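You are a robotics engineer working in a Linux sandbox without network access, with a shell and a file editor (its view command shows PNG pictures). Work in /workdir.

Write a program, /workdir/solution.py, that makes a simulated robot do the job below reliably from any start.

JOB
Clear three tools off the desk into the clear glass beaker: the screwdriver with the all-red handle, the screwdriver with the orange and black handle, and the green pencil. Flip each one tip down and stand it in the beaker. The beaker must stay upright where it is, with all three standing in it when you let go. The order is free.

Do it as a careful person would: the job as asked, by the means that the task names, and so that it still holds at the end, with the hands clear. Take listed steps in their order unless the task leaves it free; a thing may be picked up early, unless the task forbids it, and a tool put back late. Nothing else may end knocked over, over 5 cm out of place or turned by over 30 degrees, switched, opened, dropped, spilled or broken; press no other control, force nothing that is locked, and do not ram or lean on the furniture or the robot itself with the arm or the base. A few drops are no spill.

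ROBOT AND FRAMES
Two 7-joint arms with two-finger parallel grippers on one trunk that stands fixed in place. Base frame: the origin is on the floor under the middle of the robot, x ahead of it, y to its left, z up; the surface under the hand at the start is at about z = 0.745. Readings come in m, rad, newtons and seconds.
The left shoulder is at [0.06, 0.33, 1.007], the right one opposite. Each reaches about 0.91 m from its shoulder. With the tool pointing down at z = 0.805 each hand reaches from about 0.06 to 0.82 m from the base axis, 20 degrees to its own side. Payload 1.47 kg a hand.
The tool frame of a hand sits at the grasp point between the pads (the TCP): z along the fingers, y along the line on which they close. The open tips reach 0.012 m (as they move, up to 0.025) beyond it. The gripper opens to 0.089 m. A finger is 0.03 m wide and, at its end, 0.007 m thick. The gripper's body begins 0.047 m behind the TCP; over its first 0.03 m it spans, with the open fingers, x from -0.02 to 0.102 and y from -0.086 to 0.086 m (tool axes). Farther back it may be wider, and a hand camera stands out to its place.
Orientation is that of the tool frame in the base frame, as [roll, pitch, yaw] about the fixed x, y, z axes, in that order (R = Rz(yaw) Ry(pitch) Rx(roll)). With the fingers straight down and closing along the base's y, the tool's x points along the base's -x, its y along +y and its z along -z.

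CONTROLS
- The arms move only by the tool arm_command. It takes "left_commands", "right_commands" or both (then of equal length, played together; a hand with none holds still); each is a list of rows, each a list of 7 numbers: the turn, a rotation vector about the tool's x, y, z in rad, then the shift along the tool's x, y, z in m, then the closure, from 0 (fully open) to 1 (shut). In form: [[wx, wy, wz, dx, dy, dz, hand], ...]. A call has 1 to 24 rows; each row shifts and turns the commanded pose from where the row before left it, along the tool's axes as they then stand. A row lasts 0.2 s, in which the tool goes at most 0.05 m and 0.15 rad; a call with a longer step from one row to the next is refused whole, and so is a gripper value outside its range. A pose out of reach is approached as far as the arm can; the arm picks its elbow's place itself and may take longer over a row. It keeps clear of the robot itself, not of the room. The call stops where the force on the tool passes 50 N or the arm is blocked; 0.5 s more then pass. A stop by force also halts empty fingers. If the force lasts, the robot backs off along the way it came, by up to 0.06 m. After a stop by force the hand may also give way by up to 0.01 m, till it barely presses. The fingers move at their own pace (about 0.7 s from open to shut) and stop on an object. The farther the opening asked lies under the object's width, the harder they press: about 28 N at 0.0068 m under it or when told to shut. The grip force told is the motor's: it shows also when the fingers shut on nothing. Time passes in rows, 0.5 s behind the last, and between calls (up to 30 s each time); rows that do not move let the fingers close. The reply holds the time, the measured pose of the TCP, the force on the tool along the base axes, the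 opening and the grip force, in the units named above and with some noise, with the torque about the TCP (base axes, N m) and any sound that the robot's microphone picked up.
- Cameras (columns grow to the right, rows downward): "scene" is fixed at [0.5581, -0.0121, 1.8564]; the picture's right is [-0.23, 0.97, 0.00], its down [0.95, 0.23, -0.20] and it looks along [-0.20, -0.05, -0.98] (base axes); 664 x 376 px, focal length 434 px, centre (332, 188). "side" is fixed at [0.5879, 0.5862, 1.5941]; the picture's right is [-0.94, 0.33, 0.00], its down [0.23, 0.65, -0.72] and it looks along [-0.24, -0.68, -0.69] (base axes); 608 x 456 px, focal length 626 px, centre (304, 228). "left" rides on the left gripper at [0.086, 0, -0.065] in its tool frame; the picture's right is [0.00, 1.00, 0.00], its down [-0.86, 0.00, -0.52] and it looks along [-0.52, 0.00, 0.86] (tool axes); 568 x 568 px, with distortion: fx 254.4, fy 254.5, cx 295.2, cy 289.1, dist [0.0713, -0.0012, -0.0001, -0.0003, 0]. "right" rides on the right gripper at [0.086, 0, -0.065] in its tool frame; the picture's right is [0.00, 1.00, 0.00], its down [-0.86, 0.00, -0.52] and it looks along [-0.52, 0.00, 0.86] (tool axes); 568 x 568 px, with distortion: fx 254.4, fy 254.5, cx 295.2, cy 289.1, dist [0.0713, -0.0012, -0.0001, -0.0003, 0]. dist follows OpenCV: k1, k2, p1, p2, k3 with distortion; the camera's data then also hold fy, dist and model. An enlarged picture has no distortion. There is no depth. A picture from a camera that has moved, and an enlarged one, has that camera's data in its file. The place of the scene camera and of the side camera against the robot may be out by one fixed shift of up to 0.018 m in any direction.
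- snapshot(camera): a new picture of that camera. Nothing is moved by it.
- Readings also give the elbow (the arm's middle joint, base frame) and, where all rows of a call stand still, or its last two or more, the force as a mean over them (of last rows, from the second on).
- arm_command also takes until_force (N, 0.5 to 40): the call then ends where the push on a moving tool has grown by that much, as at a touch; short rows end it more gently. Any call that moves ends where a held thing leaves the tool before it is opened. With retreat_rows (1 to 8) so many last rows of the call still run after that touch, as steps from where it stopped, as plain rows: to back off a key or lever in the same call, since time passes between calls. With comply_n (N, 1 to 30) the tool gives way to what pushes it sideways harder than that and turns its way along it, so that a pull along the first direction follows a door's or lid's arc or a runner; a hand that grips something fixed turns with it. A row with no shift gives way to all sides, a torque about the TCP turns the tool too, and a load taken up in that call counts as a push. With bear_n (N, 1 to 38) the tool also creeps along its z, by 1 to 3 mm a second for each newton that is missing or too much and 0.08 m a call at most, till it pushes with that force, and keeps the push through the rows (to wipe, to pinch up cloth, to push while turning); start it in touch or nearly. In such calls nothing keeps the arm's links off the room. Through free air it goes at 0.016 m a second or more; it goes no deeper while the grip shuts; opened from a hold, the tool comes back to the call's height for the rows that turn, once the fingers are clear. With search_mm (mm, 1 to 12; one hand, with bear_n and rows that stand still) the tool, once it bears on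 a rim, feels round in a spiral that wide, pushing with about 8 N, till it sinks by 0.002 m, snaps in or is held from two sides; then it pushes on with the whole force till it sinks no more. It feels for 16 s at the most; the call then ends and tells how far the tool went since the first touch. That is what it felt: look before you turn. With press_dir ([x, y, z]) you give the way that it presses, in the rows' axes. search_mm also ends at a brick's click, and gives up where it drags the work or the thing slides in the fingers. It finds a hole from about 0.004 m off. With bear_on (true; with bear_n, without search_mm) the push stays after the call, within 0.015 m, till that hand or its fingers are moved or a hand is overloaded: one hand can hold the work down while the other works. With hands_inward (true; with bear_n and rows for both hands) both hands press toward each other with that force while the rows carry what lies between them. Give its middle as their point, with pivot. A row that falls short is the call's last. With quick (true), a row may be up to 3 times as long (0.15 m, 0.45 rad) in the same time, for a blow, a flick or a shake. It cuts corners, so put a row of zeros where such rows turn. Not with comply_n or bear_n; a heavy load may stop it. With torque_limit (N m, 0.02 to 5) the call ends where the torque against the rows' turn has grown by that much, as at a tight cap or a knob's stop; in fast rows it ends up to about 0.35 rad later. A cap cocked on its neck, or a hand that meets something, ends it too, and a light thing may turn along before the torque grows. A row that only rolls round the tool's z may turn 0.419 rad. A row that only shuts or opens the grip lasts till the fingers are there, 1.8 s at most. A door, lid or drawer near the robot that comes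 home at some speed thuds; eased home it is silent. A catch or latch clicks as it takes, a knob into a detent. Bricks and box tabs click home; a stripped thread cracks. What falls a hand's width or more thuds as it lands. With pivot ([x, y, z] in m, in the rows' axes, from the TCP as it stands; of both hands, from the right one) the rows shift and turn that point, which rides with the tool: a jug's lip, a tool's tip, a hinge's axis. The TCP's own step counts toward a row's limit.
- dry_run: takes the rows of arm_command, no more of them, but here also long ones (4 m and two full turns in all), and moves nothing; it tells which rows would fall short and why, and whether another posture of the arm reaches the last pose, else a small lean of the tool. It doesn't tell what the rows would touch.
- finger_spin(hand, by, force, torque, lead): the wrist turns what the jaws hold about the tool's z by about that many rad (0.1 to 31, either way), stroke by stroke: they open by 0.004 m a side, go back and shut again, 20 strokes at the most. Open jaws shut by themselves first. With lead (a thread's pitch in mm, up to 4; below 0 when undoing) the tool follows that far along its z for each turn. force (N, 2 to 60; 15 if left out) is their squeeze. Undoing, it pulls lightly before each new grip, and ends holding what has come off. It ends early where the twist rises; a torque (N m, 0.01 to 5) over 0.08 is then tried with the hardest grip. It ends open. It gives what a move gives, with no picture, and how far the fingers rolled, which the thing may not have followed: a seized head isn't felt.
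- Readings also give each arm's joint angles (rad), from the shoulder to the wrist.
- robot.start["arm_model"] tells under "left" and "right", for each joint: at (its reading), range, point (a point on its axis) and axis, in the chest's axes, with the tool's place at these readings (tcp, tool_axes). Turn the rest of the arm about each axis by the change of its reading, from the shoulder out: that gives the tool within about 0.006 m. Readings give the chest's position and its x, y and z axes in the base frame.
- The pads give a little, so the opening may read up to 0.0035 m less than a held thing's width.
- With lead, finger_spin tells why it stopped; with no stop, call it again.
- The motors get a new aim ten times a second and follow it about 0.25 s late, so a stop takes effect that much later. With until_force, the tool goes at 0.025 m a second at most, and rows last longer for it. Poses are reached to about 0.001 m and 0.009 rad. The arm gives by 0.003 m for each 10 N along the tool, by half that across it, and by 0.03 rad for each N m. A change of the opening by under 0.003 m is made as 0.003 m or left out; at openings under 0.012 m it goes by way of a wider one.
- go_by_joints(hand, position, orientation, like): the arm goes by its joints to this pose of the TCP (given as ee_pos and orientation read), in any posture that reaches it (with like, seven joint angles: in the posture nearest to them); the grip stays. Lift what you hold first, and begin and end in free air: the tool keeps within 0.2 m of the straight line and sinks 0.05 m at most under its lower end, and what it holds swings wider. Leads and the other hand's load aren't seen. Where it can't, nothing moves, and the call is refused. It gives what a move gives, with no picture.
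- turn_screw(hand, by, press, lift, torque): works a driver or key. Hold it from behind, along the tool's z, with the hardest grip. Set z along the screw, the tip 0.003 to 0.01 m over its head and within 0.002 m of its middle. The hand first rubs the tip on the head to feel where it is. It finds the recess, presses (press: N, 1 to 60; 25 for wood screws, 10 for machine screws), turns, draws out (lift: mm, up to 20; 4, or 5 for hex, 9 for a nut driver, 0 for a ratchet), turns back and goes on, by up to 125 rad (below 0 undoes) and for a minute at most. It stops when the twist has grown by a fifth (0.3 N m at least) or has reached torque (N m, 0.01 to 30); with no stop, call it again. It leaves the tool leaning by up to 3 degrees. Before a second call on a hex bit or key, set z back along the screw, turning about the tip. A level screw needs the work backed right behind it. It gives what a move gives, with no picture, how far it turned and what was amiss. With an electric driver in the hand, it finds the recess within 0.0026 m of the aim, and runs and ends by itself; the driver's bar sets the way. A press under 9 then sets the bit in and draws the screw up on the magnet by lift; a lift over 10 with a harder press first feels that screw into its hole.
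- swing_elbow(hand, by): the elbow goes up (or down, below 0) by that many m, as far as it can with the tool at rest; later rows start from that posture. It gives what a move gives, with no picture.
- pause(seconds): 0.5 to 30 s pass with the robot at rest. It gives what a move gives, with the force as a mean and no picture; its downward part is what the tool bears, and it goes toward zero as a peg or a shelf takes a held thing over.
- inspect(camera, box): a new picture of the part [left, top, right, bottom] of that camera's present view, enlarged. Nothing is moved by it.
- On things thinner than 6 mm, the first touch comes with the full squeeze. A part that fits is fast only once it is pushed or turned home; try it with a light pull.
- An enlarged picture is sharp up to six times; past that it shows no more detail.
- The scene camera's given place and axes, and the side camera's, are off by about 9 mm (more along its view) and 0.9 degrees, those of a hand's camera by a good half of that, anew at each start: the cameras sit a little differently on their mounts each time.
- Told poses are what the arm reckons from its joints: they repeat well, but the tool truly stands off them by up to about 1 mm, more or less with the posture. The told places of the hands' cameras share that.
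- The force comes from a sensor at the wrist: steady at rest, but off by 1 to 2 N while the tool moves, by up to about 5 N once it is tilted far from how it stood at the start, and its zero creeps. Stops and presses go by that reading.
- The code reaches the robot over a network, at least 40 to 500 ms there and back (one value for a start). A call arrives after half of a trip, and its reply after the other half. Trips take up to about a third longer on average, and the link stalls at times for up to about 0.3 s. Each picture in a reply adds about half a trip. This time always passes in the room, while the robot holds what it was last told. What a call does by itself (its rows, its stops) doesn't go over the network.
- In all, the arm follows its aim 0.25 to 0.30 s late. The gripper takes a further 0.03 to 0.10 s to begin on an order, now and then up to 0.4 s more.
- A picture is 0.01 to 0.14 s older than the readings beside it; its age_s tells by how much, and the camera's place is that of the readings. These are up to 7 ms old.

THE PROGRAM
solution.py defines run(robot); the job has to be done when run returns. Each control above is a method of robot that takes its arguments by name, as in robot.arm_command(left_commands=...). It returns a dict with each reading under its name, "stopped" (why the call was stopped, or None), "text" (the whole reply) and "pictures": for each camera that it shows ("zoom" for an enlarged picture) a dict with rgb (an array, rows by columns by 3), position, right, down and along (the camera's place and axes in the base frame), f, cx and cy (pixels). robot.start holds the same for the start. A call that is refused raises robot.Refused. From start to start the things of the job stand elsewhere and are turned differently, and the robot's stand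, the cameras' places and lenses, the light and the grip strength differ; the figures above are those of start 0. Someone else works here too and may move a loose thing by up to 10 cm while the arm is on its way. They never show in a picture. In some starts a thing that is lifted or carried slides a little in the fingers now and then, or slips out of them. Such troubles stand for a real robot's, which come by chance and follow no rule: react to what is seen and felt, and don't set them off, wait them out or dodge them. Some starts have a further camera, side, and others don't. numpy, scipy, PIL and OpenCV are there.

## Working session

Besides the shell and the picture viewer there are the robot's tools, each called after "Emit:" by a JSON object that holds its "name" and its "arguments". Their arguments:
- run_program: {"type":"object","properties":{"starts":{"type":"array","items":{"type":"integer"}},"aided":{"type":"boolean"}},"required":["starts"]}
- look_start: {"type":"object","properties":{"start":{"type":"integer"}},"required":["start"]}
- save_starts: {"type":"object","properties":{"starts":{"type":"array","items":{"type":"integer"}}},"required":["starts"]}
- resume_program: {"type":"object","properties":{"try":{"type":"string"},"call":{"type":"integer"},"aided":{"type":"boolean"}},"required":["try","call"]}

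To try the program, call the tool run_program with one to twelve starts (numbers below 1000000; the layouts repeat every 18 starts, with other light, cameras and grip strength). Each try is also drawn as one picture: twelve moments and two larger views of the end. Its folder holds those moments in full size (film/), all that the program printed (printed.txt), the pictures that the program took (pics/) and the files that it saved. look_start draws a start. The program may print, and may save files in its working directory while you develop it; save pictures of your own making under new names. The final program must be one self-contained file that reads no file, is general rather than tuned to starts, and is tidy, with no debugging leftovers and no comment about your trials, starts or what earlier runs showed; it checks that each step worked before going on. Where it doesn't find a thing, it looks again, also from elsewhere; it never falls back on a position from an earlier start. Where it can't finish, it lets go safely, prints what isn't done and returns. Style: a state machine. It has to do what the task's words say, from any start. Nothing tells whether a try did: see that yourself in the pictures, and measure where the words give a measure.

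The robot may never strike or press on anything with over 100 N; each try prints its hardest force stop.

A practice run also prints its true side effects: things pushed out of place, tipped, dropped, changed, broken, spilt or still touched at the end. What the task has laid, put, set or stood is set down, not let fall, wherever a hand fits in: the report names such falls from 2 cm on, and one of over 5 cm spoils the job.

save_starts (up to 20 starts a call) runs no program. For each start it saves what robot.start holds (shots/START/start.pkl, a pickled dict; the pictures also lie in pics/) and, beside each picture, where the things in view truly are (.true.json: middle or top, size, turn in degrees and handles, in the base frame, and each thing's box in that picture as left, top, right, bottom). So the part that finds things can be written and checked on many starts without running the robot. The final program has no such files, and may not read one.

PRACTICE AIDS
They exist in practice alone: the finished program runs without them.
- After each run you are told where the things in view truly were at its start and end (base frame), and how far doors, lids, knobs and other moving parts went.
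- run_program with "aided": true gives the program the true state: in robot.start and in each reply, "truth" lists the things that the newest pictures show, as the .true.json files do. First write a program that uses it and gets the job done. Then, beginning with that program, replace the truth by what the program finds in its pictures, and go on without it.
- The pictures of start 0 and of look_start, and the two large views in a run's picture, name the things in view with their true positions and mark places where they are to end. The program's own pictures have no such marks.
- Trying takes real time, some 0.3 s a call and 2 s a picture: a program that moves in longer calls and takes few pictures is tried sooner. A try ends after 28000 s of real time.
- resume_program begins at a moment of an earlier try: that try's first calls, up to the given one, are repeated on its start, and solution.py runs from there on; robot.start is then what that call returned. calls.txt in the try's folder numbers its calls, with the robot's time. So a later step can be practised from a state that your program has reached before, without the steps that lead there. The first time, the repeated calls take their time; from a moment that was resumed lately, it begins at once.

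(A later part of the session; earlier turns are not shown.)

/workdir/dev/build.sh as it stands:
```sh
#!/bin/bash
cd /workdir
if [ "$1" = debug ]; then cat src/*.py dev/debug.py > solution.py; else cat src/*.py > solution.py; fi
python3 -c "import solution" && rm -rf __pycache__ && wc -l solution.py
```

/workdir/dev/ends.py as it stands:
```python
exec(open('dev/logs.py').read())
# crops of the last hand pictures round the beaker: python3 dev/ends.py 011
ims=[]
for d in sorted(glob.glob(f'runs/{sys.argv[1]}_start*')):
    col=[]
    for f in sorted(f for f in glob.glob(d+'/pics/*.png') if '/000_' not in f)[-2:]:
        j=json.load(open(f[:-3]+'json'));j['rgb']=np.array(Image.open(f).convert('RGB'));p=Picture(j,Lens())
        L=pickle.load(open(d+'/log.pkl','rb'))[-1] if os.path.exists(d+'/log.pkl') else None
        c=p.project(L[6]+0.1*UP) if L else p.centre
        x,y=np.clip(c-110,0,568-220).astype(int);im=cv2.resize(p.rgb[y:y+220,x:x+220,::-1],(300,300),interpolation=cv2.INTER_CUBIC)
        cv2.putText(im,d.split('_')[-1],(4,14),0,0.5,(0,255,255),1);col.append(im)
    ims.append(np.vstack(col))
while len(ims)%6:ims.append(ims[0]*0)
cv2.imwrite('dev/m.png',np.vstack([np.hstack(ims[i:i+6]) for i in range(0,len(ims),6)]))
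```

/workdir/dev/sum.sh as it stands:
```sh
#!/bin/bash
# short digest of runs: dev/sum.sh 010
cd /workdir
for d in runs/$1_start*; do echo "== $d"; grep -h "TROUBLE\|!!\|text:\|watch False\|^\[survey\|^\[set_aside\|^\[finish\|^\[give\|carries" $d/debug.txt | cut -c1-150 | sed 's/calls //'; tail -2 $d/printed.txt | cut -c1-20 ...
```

```bash
cd /workdir; dev/sum.sh 023; python3 dev/ends.py 023; cat runs/023_start121/debug.txt | sed -n 1,200p | grep -n -A14 "red .*carries" | cut -c1-200 | head -70
```

```text
== runs/023_start107
[survey] 1-29 t=39 cpu=17.1 mem=418
    gre left [10.  0.] 0.13 0.031 1 gap 0.0185 carries 0
    ora left [20.  0.] 0.16 0.057 1 gap 0.0306 carries 0
   !! swing right True off 0.13 [ 0.07 -0.23  0.08  2.36  0.74  0.37 -1.  ] [ 0.32  0.1   0.01  1.85 -0.14  0.73 -0.15] [ 0.19  0.1   0.14  1.85 -0.16
    red right [10. -8.] 0.115 0.037 1 gap 0.0121 carries 3
[set_aside] 171-183 t=281 cpu=1.1 mem=502
    red right [30.  0.] 0.15 0.047 1 gap 0.0417 carries 0
   !! swing right True off 0.12 [ 0.72 -0.19  0.32  2.3   0.14  0.5  -0.12] [ 0.73 -0.07  0.12  1.82  0.29  1.06  0.27] [ 0.61 -0.07  0.23  1.82  0.3 
   !! swing right True off 0.20 [ 0.61 -0.07  0.23  1.82  0.3   1.06  0.27] [ 0.57  0.05 -0.19  1.61  0.64  1.49  0.61] [0.38 0.05 0.   1.61 0.63 1.49
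   !! swing right True off 0.16 [0.38 0.05 0.   1.61 0.63 1.49 0.61] [ 0.38  0.12 -0.25  1.59  0.79  2.08  0.75] [ 0.24  0.11 -0.09  1.6   0.78  2.06 
[finish] 234-238 t=359 cpu=0.0 mem=502
All three tools stand tip down in the beaker.
== runs/023_start112
[survey] 1-28 t=39 cpu=18.5 mem=434
    gre left [0. 0.] 0.09 0.031 1 gap 0.0447 carries 3
[set_aside] 48-57 t=112 cpu=0.7 mem=434
    gre left [20.  0.] 0.14 0.031 1 gap 0.0451 carries 0
   TROUBLE lift Trouble('the left hand did not get through (stopped in row 5 (left hand): the held thing left the tool; the commanded pose is now the 
[survey] 73-95 t=172 cpu=12.0 mem=434
    gre left [20.  0.] 0.14 0.031 1 gap 0.0451 carries 0
    ora left [25.  0.] 0.16 0.057 1 gap 0.0182 carries 0
    red right [ 0. -4.] 0.115 0.037 -1 gap 0.0150 carries 3
[set_aside] 235-246 t=425 cpu=1.2 mem=498
    red right [30.  0.] 0.15 0.047 1 gap 0.0453 carries 0
[finish] 298-302 t=513 cpu=0.0 mem=498
The green pencil has slipped out of the fingers.
All three tools stand tip down in the beaker.
== runs/023_start114
[survey] 1-27 t=48 cpu=19.3 mem=430
    gre right [20.  0.] 0.13 0.031 1 gap 0.0257 carries 0
   !! swing right True off 0.08 [ 0.37 -0.36  0.08  2.09 -0.18  1.17 -2.44] [ 0.43 -0.02  0.56  1.94 -0.9   0.6  -1.89] [ 0.51 -0.02  0.48  1.94 -0.89
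    ora right [30.  0.] 0.16 0.057 1 gap 0.0468 carries 0
    red right [-10.   0.] 0.115 0.037 -1 gap 0.0148 carries 3
[set_aside] 162-171 t=351 cpu=1.2 mem=492
    red left [30.  0.] 0.15 0.047 1 gap 0.0453 carries 0
[finish] 234-238 t=486 cpu=0.0 mem=492
All three tools stand tip down in the beaker.
== runs/023_start117
[survey] 1-29 t=41 cpu=16.8 mem=420
    gre left [10.  0.] 0.14 0.031 1 gap 0.0456 carries 0
    ora left [25.  0.] 0.16 0.057 1 gap 0.0205 carries 0
   !! swing right True off 0.09 [ 0.28 -0.37  0.02  2.52  0.52  0.28 -0.69] [ 0.01  0.01  0.45  1.95 -0.23  0.75  0.03] [ 0.1   0.01  0.36  1.95 -0.23
    red right [ 0. -4.] 0.115 0.037 -1 gap 0.0151 carries 3
[set_aside] 163-172 t=299 cpu=1.1 mem=502
    red right [30.  0.] 0.15 0.047 1 gap 0.0453 carries 0
[finish] 223-227 t=390 cpu=0.0 mem=502
All three tools stand tip down in the beaker.
== runs/023_start119
[survey] 1-28 t=44 cpu=18.9 mem=416
    gre right [20.  0.] 0.14 0.031 1 gap 0.0451 carries 0
   !! swing right True off 0.13 [ 0.7   0.16  0.59  1.73 -0.35  1.52  2.36] [ 0.85 -0.08  0.04  1.9  -0.85  1.04 -1.77] [ 0.72 -0.08  0.16  1.9  -0.84
    ora left [30.  0.] 0.16 0.057 1 gap 0.0468 carries 0
    red right [ 0. -4.] 0.115 0.037 -1 gap 0.0148 carries 3
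[set_aside] 165-175 t=306 cpu=1.6 mem=497
    red right [30.  0.] 0.15 0.047 1 gap 0.0453 carries 0
[finish] 224-229 t=395 cpu=0.0 mem=497
All three tools stand tip down in the beaker.
== runs/023_start121
[survey] 1-29 t=42 cpu=19.3 mem=444
    gre right [20.  0.] 0.14 0.031 1 gap 0.0451 carries 0
    ora left [15.  0.] 0.16 0.057 1 gap 0.0494 carries 0
   !! refused go_by_joints it found no way there; nothing moved
   !! refused go_by_joints it found no way there; nothing moved
    red right [10. -4.] 0.115 0.037 1 gap 0.0147 carries 3
   call 168 text: ['heard: thud']
   TROUBLE set_aside Trouble('the right arm was stopped on its way (stopped (right hand): the held thing left the tool; the commanded pose is now the 
[set_aside] 168-168 t=265 cpu=1.0 mem=503
[survey] 169-195 t=300 cpu=12.2 mem=503
    red right [15.  0.] 0.14 0.047 1 gap 0.0240 carries 0
[finish] 249-253 t=404 cpu=0.0 mem=503
The red screwdriver has slipped out of the fingers.
All three tools stand tip down in the beaker.
51:    red right [10. -4.] 0.115 0.037 1 gap 0.0147 carries 3
52-    again red err [-3.  -0.5  0.2] lean 90 az -167 (true tilt 90 foot 0.74) q 0.92 d 0.0034
53-[reach] calls 153-156 t=244 cpu=0.2 mem=503
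54-    again red err [-3.2 -0.4 -0.2] lean 91 az -168 (true tilt 90 foot 0.74) q 0.93 d 0.0011
55-    again red err [-4.4 -0.8  0.2] lean 90 az -167 (true tilt 90 foot 0.74) q 0.81 d 0.0016
56-[take] calls 157-164 t=255 cpu=0.3 mem=503
57-    gap 0.0228 held [ 0.1134 -0.      0.0399] [-0.986   0.     -0.1669]
58-[lift] calls 165-167 t=261 cpu=0.2 mem=503
59-    held [0.1143 0.0005 0.0442] [-0.9862 -0.0017 -0.1653] red err [-2.9 -0.3  0.7] lean 91 az -168 (true tilt 90 foot 0.977)
60-[carry] calls 168-167 t=261 cpu=0.0 mem=503
61-   call 168 stopped: stopped (right hand): the held thing left the tool; the commanded pose is now the measured [-0.7, -0.3, -1.1] 0.0
62-   call 168 text: ['heard: thud']
63-   TROUBLE set_aside Trouble('the right arm was stopped on its way (stopped (right hand): the held thing left the tool; the commanded pose is now the measured one)')
64-[set_aside] calls 168-168 t=265 cpu=1.0 mem=503
65-[recover] calls 169-168 t=265 cpu=0.0 mem=503
--
69:    red right [15.  0.] 0.14 0.047 1 gap 0.0240 carries 0
70-    again red err [-0.2 -2.  -2.7] lean 90 az -80 (true tilt 87 foot 0.738) q 0.84 d 0.0055
71-[reach] calls 196-199 t=318 cpu=0.2 mem=503
72-    again red err [-0.1 -4.3 -0.6] lean 90 az -80 (true tilt 87 foot 0.738) q 0.85 d 0.0031
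73-    again red err [ 0.1 -6.  -1.2] lean 90 az -80 (true tilt 87 foot 0.738) q 0.80 d 0.0024
74-[take] calls 200-207 t=330 cpu=0.3 mem=503
75-    gap 0.0228 held [ 0.1368 -0.      0.056 ] [-0.9631 -0.     -0.269 ]
76-[lift] calls 208-210 t=335 cpu=0.2 mem=503
77-    held [ 0.1368 -0.0001  0.0589] [-0.9543 -0.0043 -0.2989] red err [-0.1 -4.  -0.7] lean 87 az -80 (true tilt 86 foot 0.977)
78-[carry] calls 211-212 t=342 cpu=1.1 mem=503
79-    watch True [0.1396 0.002  0.0569] [-0.9556 -0.0059 -0.2947] red err [-1.6 -2.   1.9] lean 13 az -125 (true tilt 14 foot 0.98) beaker err [-0.8 -2.2] marks [0.51 0.89] [0.42, 0.0]
80-[aim] calls 213-218 t=351 cpu=2.2 mem=503
81-    watch True [0.1413 0.0027 0.0563] [-0.955  -0.0075 -0.2966] red err [-1.8 -3.6  0.2] lean 12 az -124 (true tilt 13 foot 0.886) beaker err [-0.5 -2.1] marks [0.59 0.85] [0.4, 0.0]
82-    watch True [0.1415 0.0019 0.0572] [-0.9532 -0.0054 -0.3022] red err [-1.5 -2.3  0.5] lean 12 az -128 (true tilt 13 foot 0.867) beaker err [-0.5 -2. ] marks [0.59 0.85] [0.4, 0.0]
83-    watch True [0.1411 0.0021 0.0591] [-0.9495 -0.0067 -0.3136] red err [-1.9 -1.5 -0.3] lean 12 az -125 (true tilt 13 foot 0.817) beaker err [-1.2 -1.4] marks [0.45 0.84] [0.32, 0.12]
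```

View /workdir/runs/023_start121/film.png

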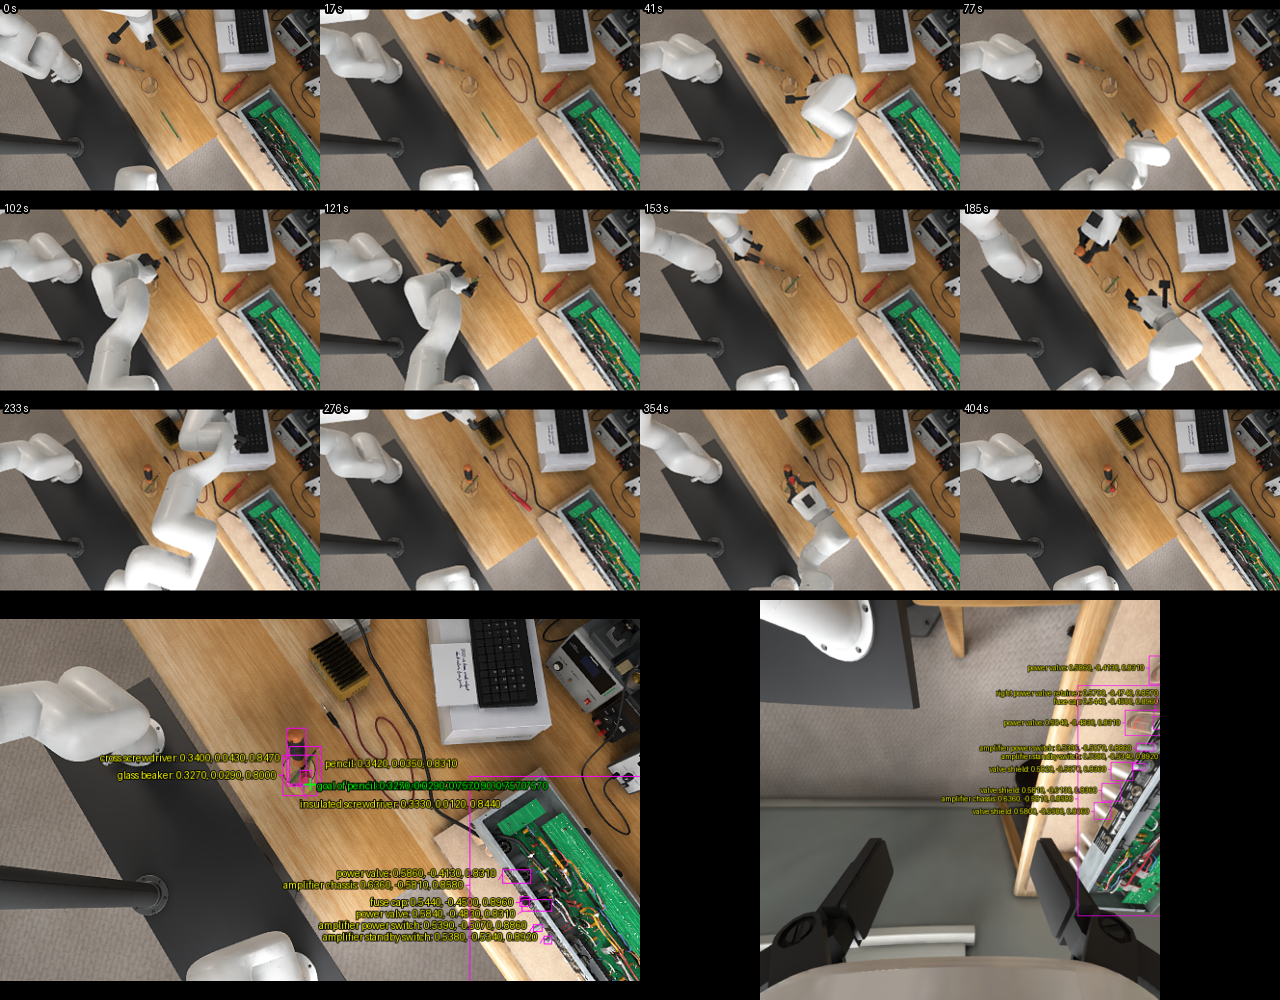

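```bash
cd /workdir && dev/build.sh && grep -n "truth\|pickle\|open(\|DEBUG" solution.py; python3 -m pyflakes solution.py 2>&1 | head; awk 'length>120' solution.py; md5sum solution.py; cp solution.py dev/solution_v1.py
```

```text
1841 solution.py
python3.13: No module named pyflakes
b0fea57178d92a385c694bb5458b6afa  solution.py
```

Emit:
{"name": "run_program", "arguments": {"starts": [2001,2002,2003,2004,2005,2006]}}

```text
start 2001: the program ran to its end; ended at 398 s after 247 calls; force stops 0; side effects: none; picture: runs/024_start2001/film.png
truly, at the start (base frame, m): insulated screwdriver middle [0.728, -0.185, 0.755], turned 103.0 degrees; glass beaker middle [0.472, -0.15, 0.8], turned -142.0 degrees; cross screwdriver middle [0.327, 0.283, 0.76], turned -20.0 degrees; pencil middle [0.355, -0.178, 0.749], turned -64.0 degrees; speaker plug middle [0.528, 0.13, 0.752], turned -177.0 degrees; amplifier standby switch middle [0.588, -0.534, 0.892], turned to 18.0 degrees (shut -18.0, open 18.0); amplifier power switch middle [0.589, -0.507, 0.886], turned to -18.0 degrees (shut -18.0, open 18.0); dummy load middle [0.608, 0.21, 0.781], turned -90.0 degrees; fuse cap middle [0.594, -0.45, 0.896], turned -91.0 degrees; speaker lead middle [0.574, -0.015, 0.748]; valve shield middle [0.63, -0.658, 0.836], turned -91.0 degrees; valve shield middle [0.631, -0.613, 0.836], turned -91.0 degrees; valve shield middle [0.632, -0.567, 0.836], turned -91.0 degrees; right power valve retainer middle [0.62, -0.474, 0.857], turned to -0.0 degrees (shut 0.0, open 14.0); valve shield middle [0.628, -0.744, 0.836], turned -91.0 degrees; amplifier cord middle [0.661, -0.028, 0.768]
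truly, at the end (base frame, m): insulated screwdriver middle [0.466, -0.165, 0.843], turned 55.0 degrees; glass beaker middle [0.472, -0.15, 0.8], turned -142.0 degrees; cross screwdriver middle [0.461, -0.134, 0.846], turned -73.0 degrees; pencil middle [0.487, -0.152, 0.83], turned 161.0 degrees; amplifier standby switch middle [0.588, -0.534, 0.892], turned to 18.0 degrees (shut -18.0, open 18.0); amplifier power switch middle [0.589, -0.507, 0.886], turned to -18.0 degrees (shut -18.0, open 18.0); fuse cap middle [0.594, -0.45, 0.896], turned -91.0 degrees; spare preamp valve middle [0.585, 0.545, 0.798], turned -90.0 degrees; spare rectifier valve middle [0.58, 0.66, 0.815], turned -90.0 degrees
truly, parts that move: amplifier standby switch turns from -18 (shut) to 18 (open) degrees: 18 at the start, 18 to 18 on the way, 18 at the end; amplifier power switch turns from -18 (shut) to 18 (open) degrees: -18 at the start, -18 to -18 on the way, -18 at the end; right power valve retainer turns from 0 (shut) to 14 (open) degrees: -0 at the start, -0 to -0 on the way, -0 at the end; bench outlet switch turns from -12 (shut) to 12 (open) degrees: -12 at the start, -12 to -12 on the way, -12 at the end; rectifier retainer turns from 0 (shut) to 14 (open) degrees: -0 at the start, -0 to -0 on the way, -0 at the end; left power valve retainer turns from 0 (shut) to 14 (open) degrees: -0 at the start, -0 to -0 on the way, -0 at the end; reverb knob turns from -140 (shut) to 140 (open) degrees: -50 at the start, -50 to -50 on the way, -50 at the end; bass knob turns from -140 (shut) to 140 (open) degrees: -50 at the start, -50 to -50 on the way, -50 at the end
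All three tools stand tip down in the beaker.

start 2002: the program ran to its end; ended at 687 s after 386 calls; force stops 0; side effects: none; picture: runs/024_start2002/film.png
truly, at the start (base frame, m): insulated screwdriver middle [0.678, -0.185, 0.755], turned 103.0 degrees; glass beaker middle [0.414, -0.23, 0.8], turned 135.0 degrees; cross screwdriver middle [0.393, 0.023, 0.76], turned -119.0 degrees; pencil middle [0.235, -0.147, 0.749], turned 48.0 degrees; fuse cap middle [0.544, -0.45, 0.896], turned -91.0 degrees; amplifier power switch middle [0.539, -0.507, 0.886], turned to -18.0 degrees (shut -18.0, open 18.0); amplifier standby switch middle [0.538, -0.534, 0.892], turned to 18.0 degrees (shut -18.0, open 18.0); rectifier valve middle [0.587, -0.347, 0.833], turned -91.0 degrees; power valve middle [0.586, -0.413, 0.831], turned -91.0 degrees; power valve middle [0.584, -0.483, 0.831], turned -91.0 degrees; valve shield middle [0.582, -0.567, 0.836], turned -91.0 degrees; amplifier chassis middle [0.636, -0.581, 0.858], turned -91.0 degrees; pine block middle [0.651, -0.315, 0.815], turned -94.0 degrees; speaker lead middle [0.524, -0.015, 0.748]; reverb knob middle [0.734, -0.414, 0.89], turned to -50.0 degrees (shut -140.0, open 140.0); amplifier cord middle [0.611, -0.028, 0.768]
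truly, at the end (base frame, m): insulated screwdriver middle [0.398, -0.221, 0.844], turned -68.0 degrees; glass beaker middle [0.414, -0.23, 0.8], turned 135.0 degrees; cross screwdriver middle [0.422, -0.212, 0.846], turned -96.0 degrees; pencil middle [0.429, -0.224, 0.831], turned 175.0 degrees; amplifier standby switch middle [0.538, -0.534, 0.892], turned to 18.0 degrees (shut -18.0, open 18.0); amplifier power switch middle [0.539, -0.507, 0.886], turned to -18.0 degrees (shut -18.0, open 18.0); fuse cap middle [0.544, -0.45, 0.896], turned -91.0 degrees; right power valve retainer middle [0.57, -0.474, 0.857], turned to -0.0 degrees (shut 0.0, open 14.0); spare preamp valve middle [0.535, 0.545, 0.798], turned -90.0 degrees; spare rectifier valve middle [0.53, 0.66, 0.815], turned -90.0 degrees; valve shield middle [0.582, -0.567, 0.836], turned -91.0 degrees; power valve middle [0.584, -0.483, 0.831], turned -91.0 degrees; valve shield middle [0.581, -0.613, 0.836], turned -91.0 degrees; valve rack middle [0.515, 0.6, 0.756], turned -90.0 degrees; power valve middle [0.586, -0.413, 0.831], turned -91.0 degrees; spare power valve middle [0.53, 0.72, 0.817], turned -90.0 degrees
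truly, parts that move: amplifier power switch turns from -18 (shut) to 18 (open) degrees: -18 at the start, -18 to -18 on the way, -18 at the end; amplifier standby switch turns from -18 (shut) to 18 (open) degrees: 18 at the start, 18 to 18 on the way, 18 at the end; reverb knob turns from -140 (shut) to 140 (open) degrees: -50 at the start, -50 to -50 on the way, -50 at the end; bench outlet switch turns from -12 (shut) to 12 (open) degrees: -12 at the start, -12 to -12 on the way, -12 at the end; test button slides from 0 (shut) to 2 (open) mm: -0 at the start, -0 to -0 on the way, -0 at the end; bass knob turns from -140 (shut) to 140 (open) degrees: -50 at the start, -50 to -50 on the way, -50 at the end; rectifier retainer turns from 0 (shut) to 14 (open) degrees: -0 at the start, -0 to -0 on the way, -0 at the end; left power valve retainer turns from 0 (shut) to 14 (open) degrees: -0 at the start, -0 to -0 on the way, -0 at the end
take: the green pencil has been moved
carry: the left arm was stopped on its way (stopped (left hand): the held thing left the tool; the commanded pose is now the measured one)
The orange and black screwdriver has slipped out of the fingers.
lift: the left hand did not get through (stopped in row 8 (left hand): the held thing left the tool; the commanded pose is now the measured one)
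The orange and black screwdriver has slipped out of the fingers.
All three tools stand tip down in the beaker.

start 2003: the program ran to its end; ended at 432 s after 274 calls; force stops 0; side effects: none; picture: runs/024_start2003/film.png
truly, at the start (base frame, m): insulated screwdriver middle [0.678, -0.135, 0.755], turned 103.0 degrees; glass beaker middle [0.368, -0.21, 0.8], turned 23.0 degrees; cross screwdriver middle [0.282, 0.281, 0.76], turned 34.0 degrees; pencil middle [0.399, 0.034, 0.749], turned 45.0 degrees; rectifier retainer middle [0.573, -0.288, 0.857], turned to -0.0 degrees (shut 0.0, open 14.0); fuse cap middle [0.544, -0.4, 0.896], turned -91.0 degrees; left power valve retainer middle [0.572, -0.354, 0.857], turned to -0.0 degrees (shut 0.0, open 14.0); rectifier valve middle [0.587, -0.297, 0.833], turned -91.0 degrees; amplifier power switch middle [0.539, -0.457, 0.886], turned to -18.0 degrees (shut -18.0, open 18.0); power valve middle [0.586, -0.363, 0.831], turned -91.0 degrees; right power valve retainer middle [0.57, -0.424, 0.857], turned to -0.0 degrees (shut 0.0, open 14.0); amplifier standby switch middle [0.538, -0.484, 0.892], turned to 18.0 degrees (shut -18.0, open 18.0); pine block middle [0.651, -0.265, 0.815], turned -94.0 degrees; speaker plug middle [0.478, 0.18, 0.752], turned -177.0 degrees; speaker lead middle [0.524, 0.035, 0.748]; power valve middle [0.584, -0.433, 0.831], turned -91.0 degrees
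truly, at the end (base frame, m): insulated screwdriver middle [0.358, -0.224, 0.843], turned 6.0 degrees; glass beaker middle [0.368, -0.21, 0.8], turned 23.0 degrees; cross screwdriver middle [0.36, -0.201, 0.85], turned -61.0 degrees; pencil middle [0.383, -0.21, 0.83], turned 173.0 degrees; amplifier standby switch middle [0.538, -0.484, 0.892], turned to 18.0 degrees (shut -18.0, open 18.0); amplifier power switch middle [0.539, -0.457, 0.886], turned to -18.0 degrees (shut -18.0, open 18.0); fuse cap middle [0.544, -0.4, 0.896], turned -91.0 degrees; spare preamp valve middle [0.535, 0.595, 0.798], turned -90.0 degrees; valve shield middle [0.582, -0.517, 0.836], turned -91.0 degrees; valve shield middle [0.581, -0.563, 0.836], turned -91.0 degrees; valve shield middle [0.58, -0.608, 0.836], turned -91.0 degrees; power valve middle [0.584, -0.433, 0.831], turned -91.0 degrees; spare rectifier valve middle [0.53, 0.71, 0.815], turned -90.0 degrees; amplifier chassis middle [0.636, -0.531, 0.858], turned -91.0 degrees; valve rack middle [0.515, 0.65, 0.756], turned -90.0 degrees; valve shield middle [0.578, -0.694, 0.836], turned -91.0 degrees
truly, parts that move: rectifier retainer turns from 0 (shut) to 14 (open) degrees: -0 at the start, -0 to -0 on the way, -0 at the end; left power valve retainer turns from 0 (shut) to 14 (open) degrees: -0 at the start, -0 to -0 on the way, -0 at the end; amplifier power switch turns from -18 (shut) to 18 (open) degrees: -18 at the start, -18 to -18 on the way, -18 at the end; right power valve retainer turns from 0 (shut) to 14 (open) degrees: -0 at the start, -0 to -0 on the way, -0 at the end; amplifier standby switch turns from -18 (shut) to 18 (open) degrees: 18 at the start, 18 to 18 on the way, 18 at the end; reverb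 knob turns from -140 (shut) to 140 (open) degrees: -50 at the start, -50 to -50 on the way, -50 at the end; bass knob turns from -140 (shut) to 140 (open) degrees: -50 at the start, -50 to -50 on the way, -50 at the end; bench outlet switch turns from -12 (shut) to 12 (open) degrees: -12 at the start, -12 to -12 on the way, -12 at the end
take: the orange and black screwdriver has been moved
All three tools stand tip down in the beaker.

start 2004: the program ran to its end; ended at 456 s after 231 calls; force stops 0; side effects: none; picture: runs/024_start2004/film.png
truly, at the start (base frame, m): insulated screwdriver middle [0.678, -0.235, 0.755], turned 103.0 degrees; glass beaker middle [0.396, 0.131, 0.8], turned -20.0 degrees; cross screwdriver middle [0.279, -0.001, 0.76], turned 94.0 degrees; pencil middle [0.302, -0.233, 0.749], turned 163.0 degrees; fuse cap middle [0.544, -0.5, 0.896], turned -91.0 degrees; rectifier valve middle [0.587, -0.397, 0.833], turned -91.0 degrees; power valve middle [0.586, -0.463, 0.831], turned -91.0 degrees; amplifier power switch middle [0.539, -0.557, 0.886], turned to -18.0 degrees (shut -18.0, open 18.0); pine block middle [0.651, -0.365, 0.815], turned -94.0 degrees; amplifier standby switch middle [0.538, -0.584, 0.892], turned to 18.0 degrees (shut -18.0, open 18.0); speaker lead middle [0.524, -0.065, 0.748]; power valve middle [0.584, -0.533, 0.831], turned -91.0 degrees
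truly, at the end (base frame, m): insulated screwdriver middle [0.4, 0.113, 0.843], turned -55.0 degrees; glass beaker middle [0.396, 0.131, 0.8], turned -20.0 degrees; cross screwdriver middle [0.388, 0.139, 0.85], turned -58.0 degrees; pencil middle [0.411, 0.135, 0.83], turned 177.0 degrees; fuse cap middle [0.544, -0.5, 0.896], turned -91.0 degrees; amplifier standby switch middle [0.538, -0.584, 0.892], turned to 18.0 degrees (shut -18.0, open 18.0); amplifier power switch middle [0.539, -0.557, 0.886], turned to -18.0 degrees (shut -18.0, open 18.0); right power valve retainer middle [0.57, -0.524, 0.857], turned to -0.0 degrees (shut 0.0, open 14.0); left power valve retainer middle [0.572, -0.454, 0.857], turned to -0.0 degrees (shut 0.0, open 14.0); spare rectifier valve middle [0.53, 0.61, 0.815], turned -90.0 degrees; spare preamp valve middle [0.535, 0.495, 0.798], turned -90.0 degrees; spare power valve middle [0.53, 0.67, 0.817], turned -90.0 degrees; power valve middle [0.584, -0.533, 0.831], turned -91.0 degrees; power valve middle [0.586, -0.463, 0.831], turned -91.0 degrees; valve rack middle [0.515, 0.55, 0.756], turned -90.0 degrees; valve shield middle [0.582, -0.617, 0.836], turned -91.0 degrees
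truly, parts that move: amplifier power switch turns from -18 (shut) to 18 (open) degrees: -18 at the start, -18 to -18 on the way, -18 at the end; amplifier standby switch turns from -18 (shut) to 18 (open) degrees: 18 at the start, 18 to 18 on the way, 18 at the end; bench outlet switch turns from -12 (shut) to 12 (open) degrees: -12 at the start, -12 to -12 on the way, -12 at the end; test button slides from 0 (shut) to 2 (open) mm: -0 at the start, -0 to -0 on the way, -0 at the end; reverb knob turns from -140 (shut) to 140 (open) degrees: -50 at the start, -50 to -50 on the way, -50 at the end; valve type knob turns from -50 (shut) to 100 (open) degrees: -0 at the start, -0 to -0 on the way, -0 at the end; bass knob turns from -140 (shut) to 140 (open) degrees: -50 at the start, -50 to -50 on the way, -50 at the end; desoldering station switch turns from -12 (shut) to 12 (open) degrees: -12 at the start, -12 to -12 on the way, -12 at the end
All three tools stand tip down in the beaker.

start 2005: the program ran to its end; ended at 416 s after 244 calls; force stops 0; side effects: none; picture: runs/024_start2005/film.png
truly, at the start (base frame, m): insulated screwdriver middle [0.678, -0.235, 0.755], turned 103.0 degrees; glass beaker middle [0.432, -0.289, 0.8], turned 160.0 degrees; cross screwdriver middle [0.347, 0.175, 0.76], turned -97.0 degrees; pencil middle [0.337, -0.233, 0.749], turned -78.0 degrees; fuse cap middle [0.544, -0.5, 0.896], turned -91.0 degrees; rectifier valve middle [0.587, -0.397, 0.833], turned -91.0 degrees; amplifier power switch middle [0.539, -0.557, 0.886], turned to -18.0 degrees (shut -18.0, open 18.0); power valve middle [0.586, -0.463, 0.831], turned -91.0 degrees; speaker plug middle [0.478, 0.08, 0.752], turned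 -177.0 degrees; amplifier standby switch middle [0.538, -0.584, 0.892], turned to 18.0 degrees (shut -18.0, open 18.0); pine block middle [0.651, -0.365, 0.815], turned -94.0 degrees
truly, at the end (base frame, m): insulated screwdriver middle [0.425, -0.303, 0.843], turned -117.0 degrees; glass beaker middle [0.432, -0.289, 0.8], turned 160.0 degrees; cross screwdriver middle [0.416, -0.277, 0.848], turned -77.0 degrees; pencil middle [0.446, -0.293, 0.83], turned 164.0 degrees; fuse cap middle [0.544, -0.5, 0.896], turned -91.0 degrees; amplifier standby switch middle [0.538, -0.584, 0.892], turned to 18.0 degrees (shut -18.0, open 18.0); amplifier power switch middle [0.539, -0.557, 0.886], turned to -18.0 degrees (shut -18.0, open 18.0); right power valve retainer middle [0.57, -0.524, 0.857], turned to -0.0 degrees (shut 0.0, open 14.0); left power valve retainer middle [0.572, -0.454, 0.857], turned to -0.0 degrees (shut 0.0, open 14.0); spare preamp valve middle [0.535, 0.495, 0.798], turned -90.0 degrees; power valve middle [0.584, -0.533, 0.831], turned -91.0 degrees; power valve middle [0.586, -0.463, 0.831], turned -91.0 degrees; valve shield middle [0.582, -0.617, 0.836], turned -91.0 degrees; valve rack middle [0.515, 0.55, 0.756], turned -90.0 degrees; rectifier valve middle [0.587, -0.397, 0.833], turned -91.0 degrees; valve shield middle [0.581, -0.663, 0.836], turned -91.0 degrees
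truly, parts that move: amplifier power switch turns from -18 (shut) to 18 (open) degrees: -18 at the start, -18 to -18 on the way, -18 at the end; amplifier standby switch turns from -18 (shut) to 18 (open) degrees: 18 at the start, 18 to 18 on the way, 18 at the end; bench outlet switch turns from -12 (shut) to 12 (open) degrees: -12 at the start, -12 to -12 on the way, -12 at the end; test button slides from 0 (shut) to 2 (open) mm: -0 at the start, -0 to -0 on the way, -0 at the end; rectifier retainer turns from 0 (shut) to 14 (open) degrees: -0 at the start, -0 to -0 on the way, -0 at the end; left power valve retainer turns from 0 (shut) to 14 (open) degrees: -0 at the start, -0 to -0 on the way, -0 at the end; right power valve retainer turns from 0 (shut) to 14 (open) degrees: -0 at the start, -0 to -0 on the way, -0 at the end; temperature knob turns from -80 (shut) to 80 (open) degrees: -0 at the start, -0 to -0 on the way, -0 at the end
All three tools stand tip down in the beaker.

start 2006: the program ran to its end; ended at 406 s after 223 calls; force stops 0; side effects: none; picture: runs/024_start2006/film.png
truly, at the start (base frame, m): insulated screwdriver middle [0.678, -0.185, 0.755], turned 103.0 degrees; glass beaker middle [0.247, -0.053, 0.8], turned 131.0 degrees; cross screwdriver middle [0.364, 0.293, 0.76], turned -163.0 degrees; pencil middle [0.327, -0.22, 0.749], turned 108.0 degrees; fuse cap middle [0.544, -0.45, 0.896], turned -91.0 degrees; speaker plug middle [0.478, 0.13, 0.752], turned -177.0 degrees; rectifier valve middle [0.587, -0.347, 0.833], turned -91.0 degrees; left power valve retainer middle [0.572, -0.404, 0.857], turned to -0.0 degrees (shut 0.0, open 14.0); dummy load middle [0.558, 0.21, 0.781], turned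 -90.0 degrees; speaker lead middle [0.524, -0.015, 0.748]; power valve middle [0.586, -0.413, 0.831], turned -91.0 degrees; pine block middle [0.651, -0.315, 0.815], turned -94.0 degrees; amplifier power switch middle [0.539, -0.507, 0.886], turned to -18.0 degrees (shut -18.0, open 18.0); amplifier cord middle [0.611, -0.028, 0.768]
truly, at the end (base frame, m): insulated screwdriver middle [0.237, -0.066, 0.842], turned 72.0 degrees; glass beaker middle [0.247, -0.053, 0.8], turned 131.0 degrees; cross screwdriver middle [0.238, -0.036, 0.846], turned -77.0 degrees; pencil middle [0.262, -0.052, 0.83], turned 169.0 degrees; amplifier standby switch middle [0.538, -0.534, 0.892], turned to 18.0 degrees (shut -18.0, open 18.0); amplifier power switch middle [0.539, -0.507, 0.886], turned to -18.0 degrees (shut -18.0, open 18.0); fuse cap middle [0.544, -0.45, 0.896], turned -91.0 degrees; right power valve retainer middle [0.57, -0.474, 0.857], turned to -0.0 degrees (shut 0.0, open 14.0); spare preamp valve middle [0.535, 0.545, 0.798], turned -90.0 degrees; spare rectifier valve middle [0.53, 0.66, 0.815], turned -90.0 degrees; valve shield middle [0.582, -0.567, 0.836], turned -91.0 degrees; power valve middle [0.584, -0.483, 0.831], turned -91.0 degrees; valve shield middle [0.581, -0.613, 0.836], turned -91.0 degrees; power valve middle [0.586, -0.413, 0.831], turned -91.0 degrees; valve rack middle [0.515, 0.6, 0.756], turned -90.0 degrees; valve shield middle [0.58, -0.658, 0.836], turned -91.0 degrees
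truly, parts that move: left power valve retainer turns from 0 (shut) to 14 (open) degrees: -0 at the start, -0 to -0 on the way, -0 at the end; amplifier power switch turns from -18 (shut) to 18 (open) degrees: -18 at the start, -18 to -18 on the way, -18 at the end; amplifier standby switch turns from -18 (shut) to 18 (open) degrees: 18 at the start, 18 to 18 on the way, 18 at the end; bench outlet switch turns from -12 (shut) to 12 (open) degrees: -12 at the start, -12 to -12 on the way, -12 at the end; reverb knob turns from -140 (shut) to 140 (open) degrees: -50 at the start, -50 to -50 on the way, -50 at the end; bass knob turns from -140 (shut) to 140 (open) degrees: -50 at the start, -50 to -50 on the way, -50 at the end; rectifier retainer turns from 0 (shut) to 14 (open) degrees: -0 at the start, -0 to -0 on the way, -0 at the end; right power valve retainer turns from 0 (shut) to 14 (open) degrees: -0 at the start, -0 to -0 on the way, -0 at the end
All three tools stand tip down in the beaker.
```

```bash
cd /workdir; python3 dev/ends.py 024; cat runs/024_start2002/printed.txt
```

```text
take: the green pencil has been moved
carry: the left arm was stopped on its way (stopped (left hand): the held thing left the tool; the commanded pose is now the measured one)
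The orange and black screwdriver has slipped out of the fingers.
lift: the left hand did not get through (stopped in row 8 (left hand): the held thing left the tool; the commanded pose is now the measured one)
The orange and black screwdriver has slipped out of the fingers.
All three tools stand tip down in the beaker.
```

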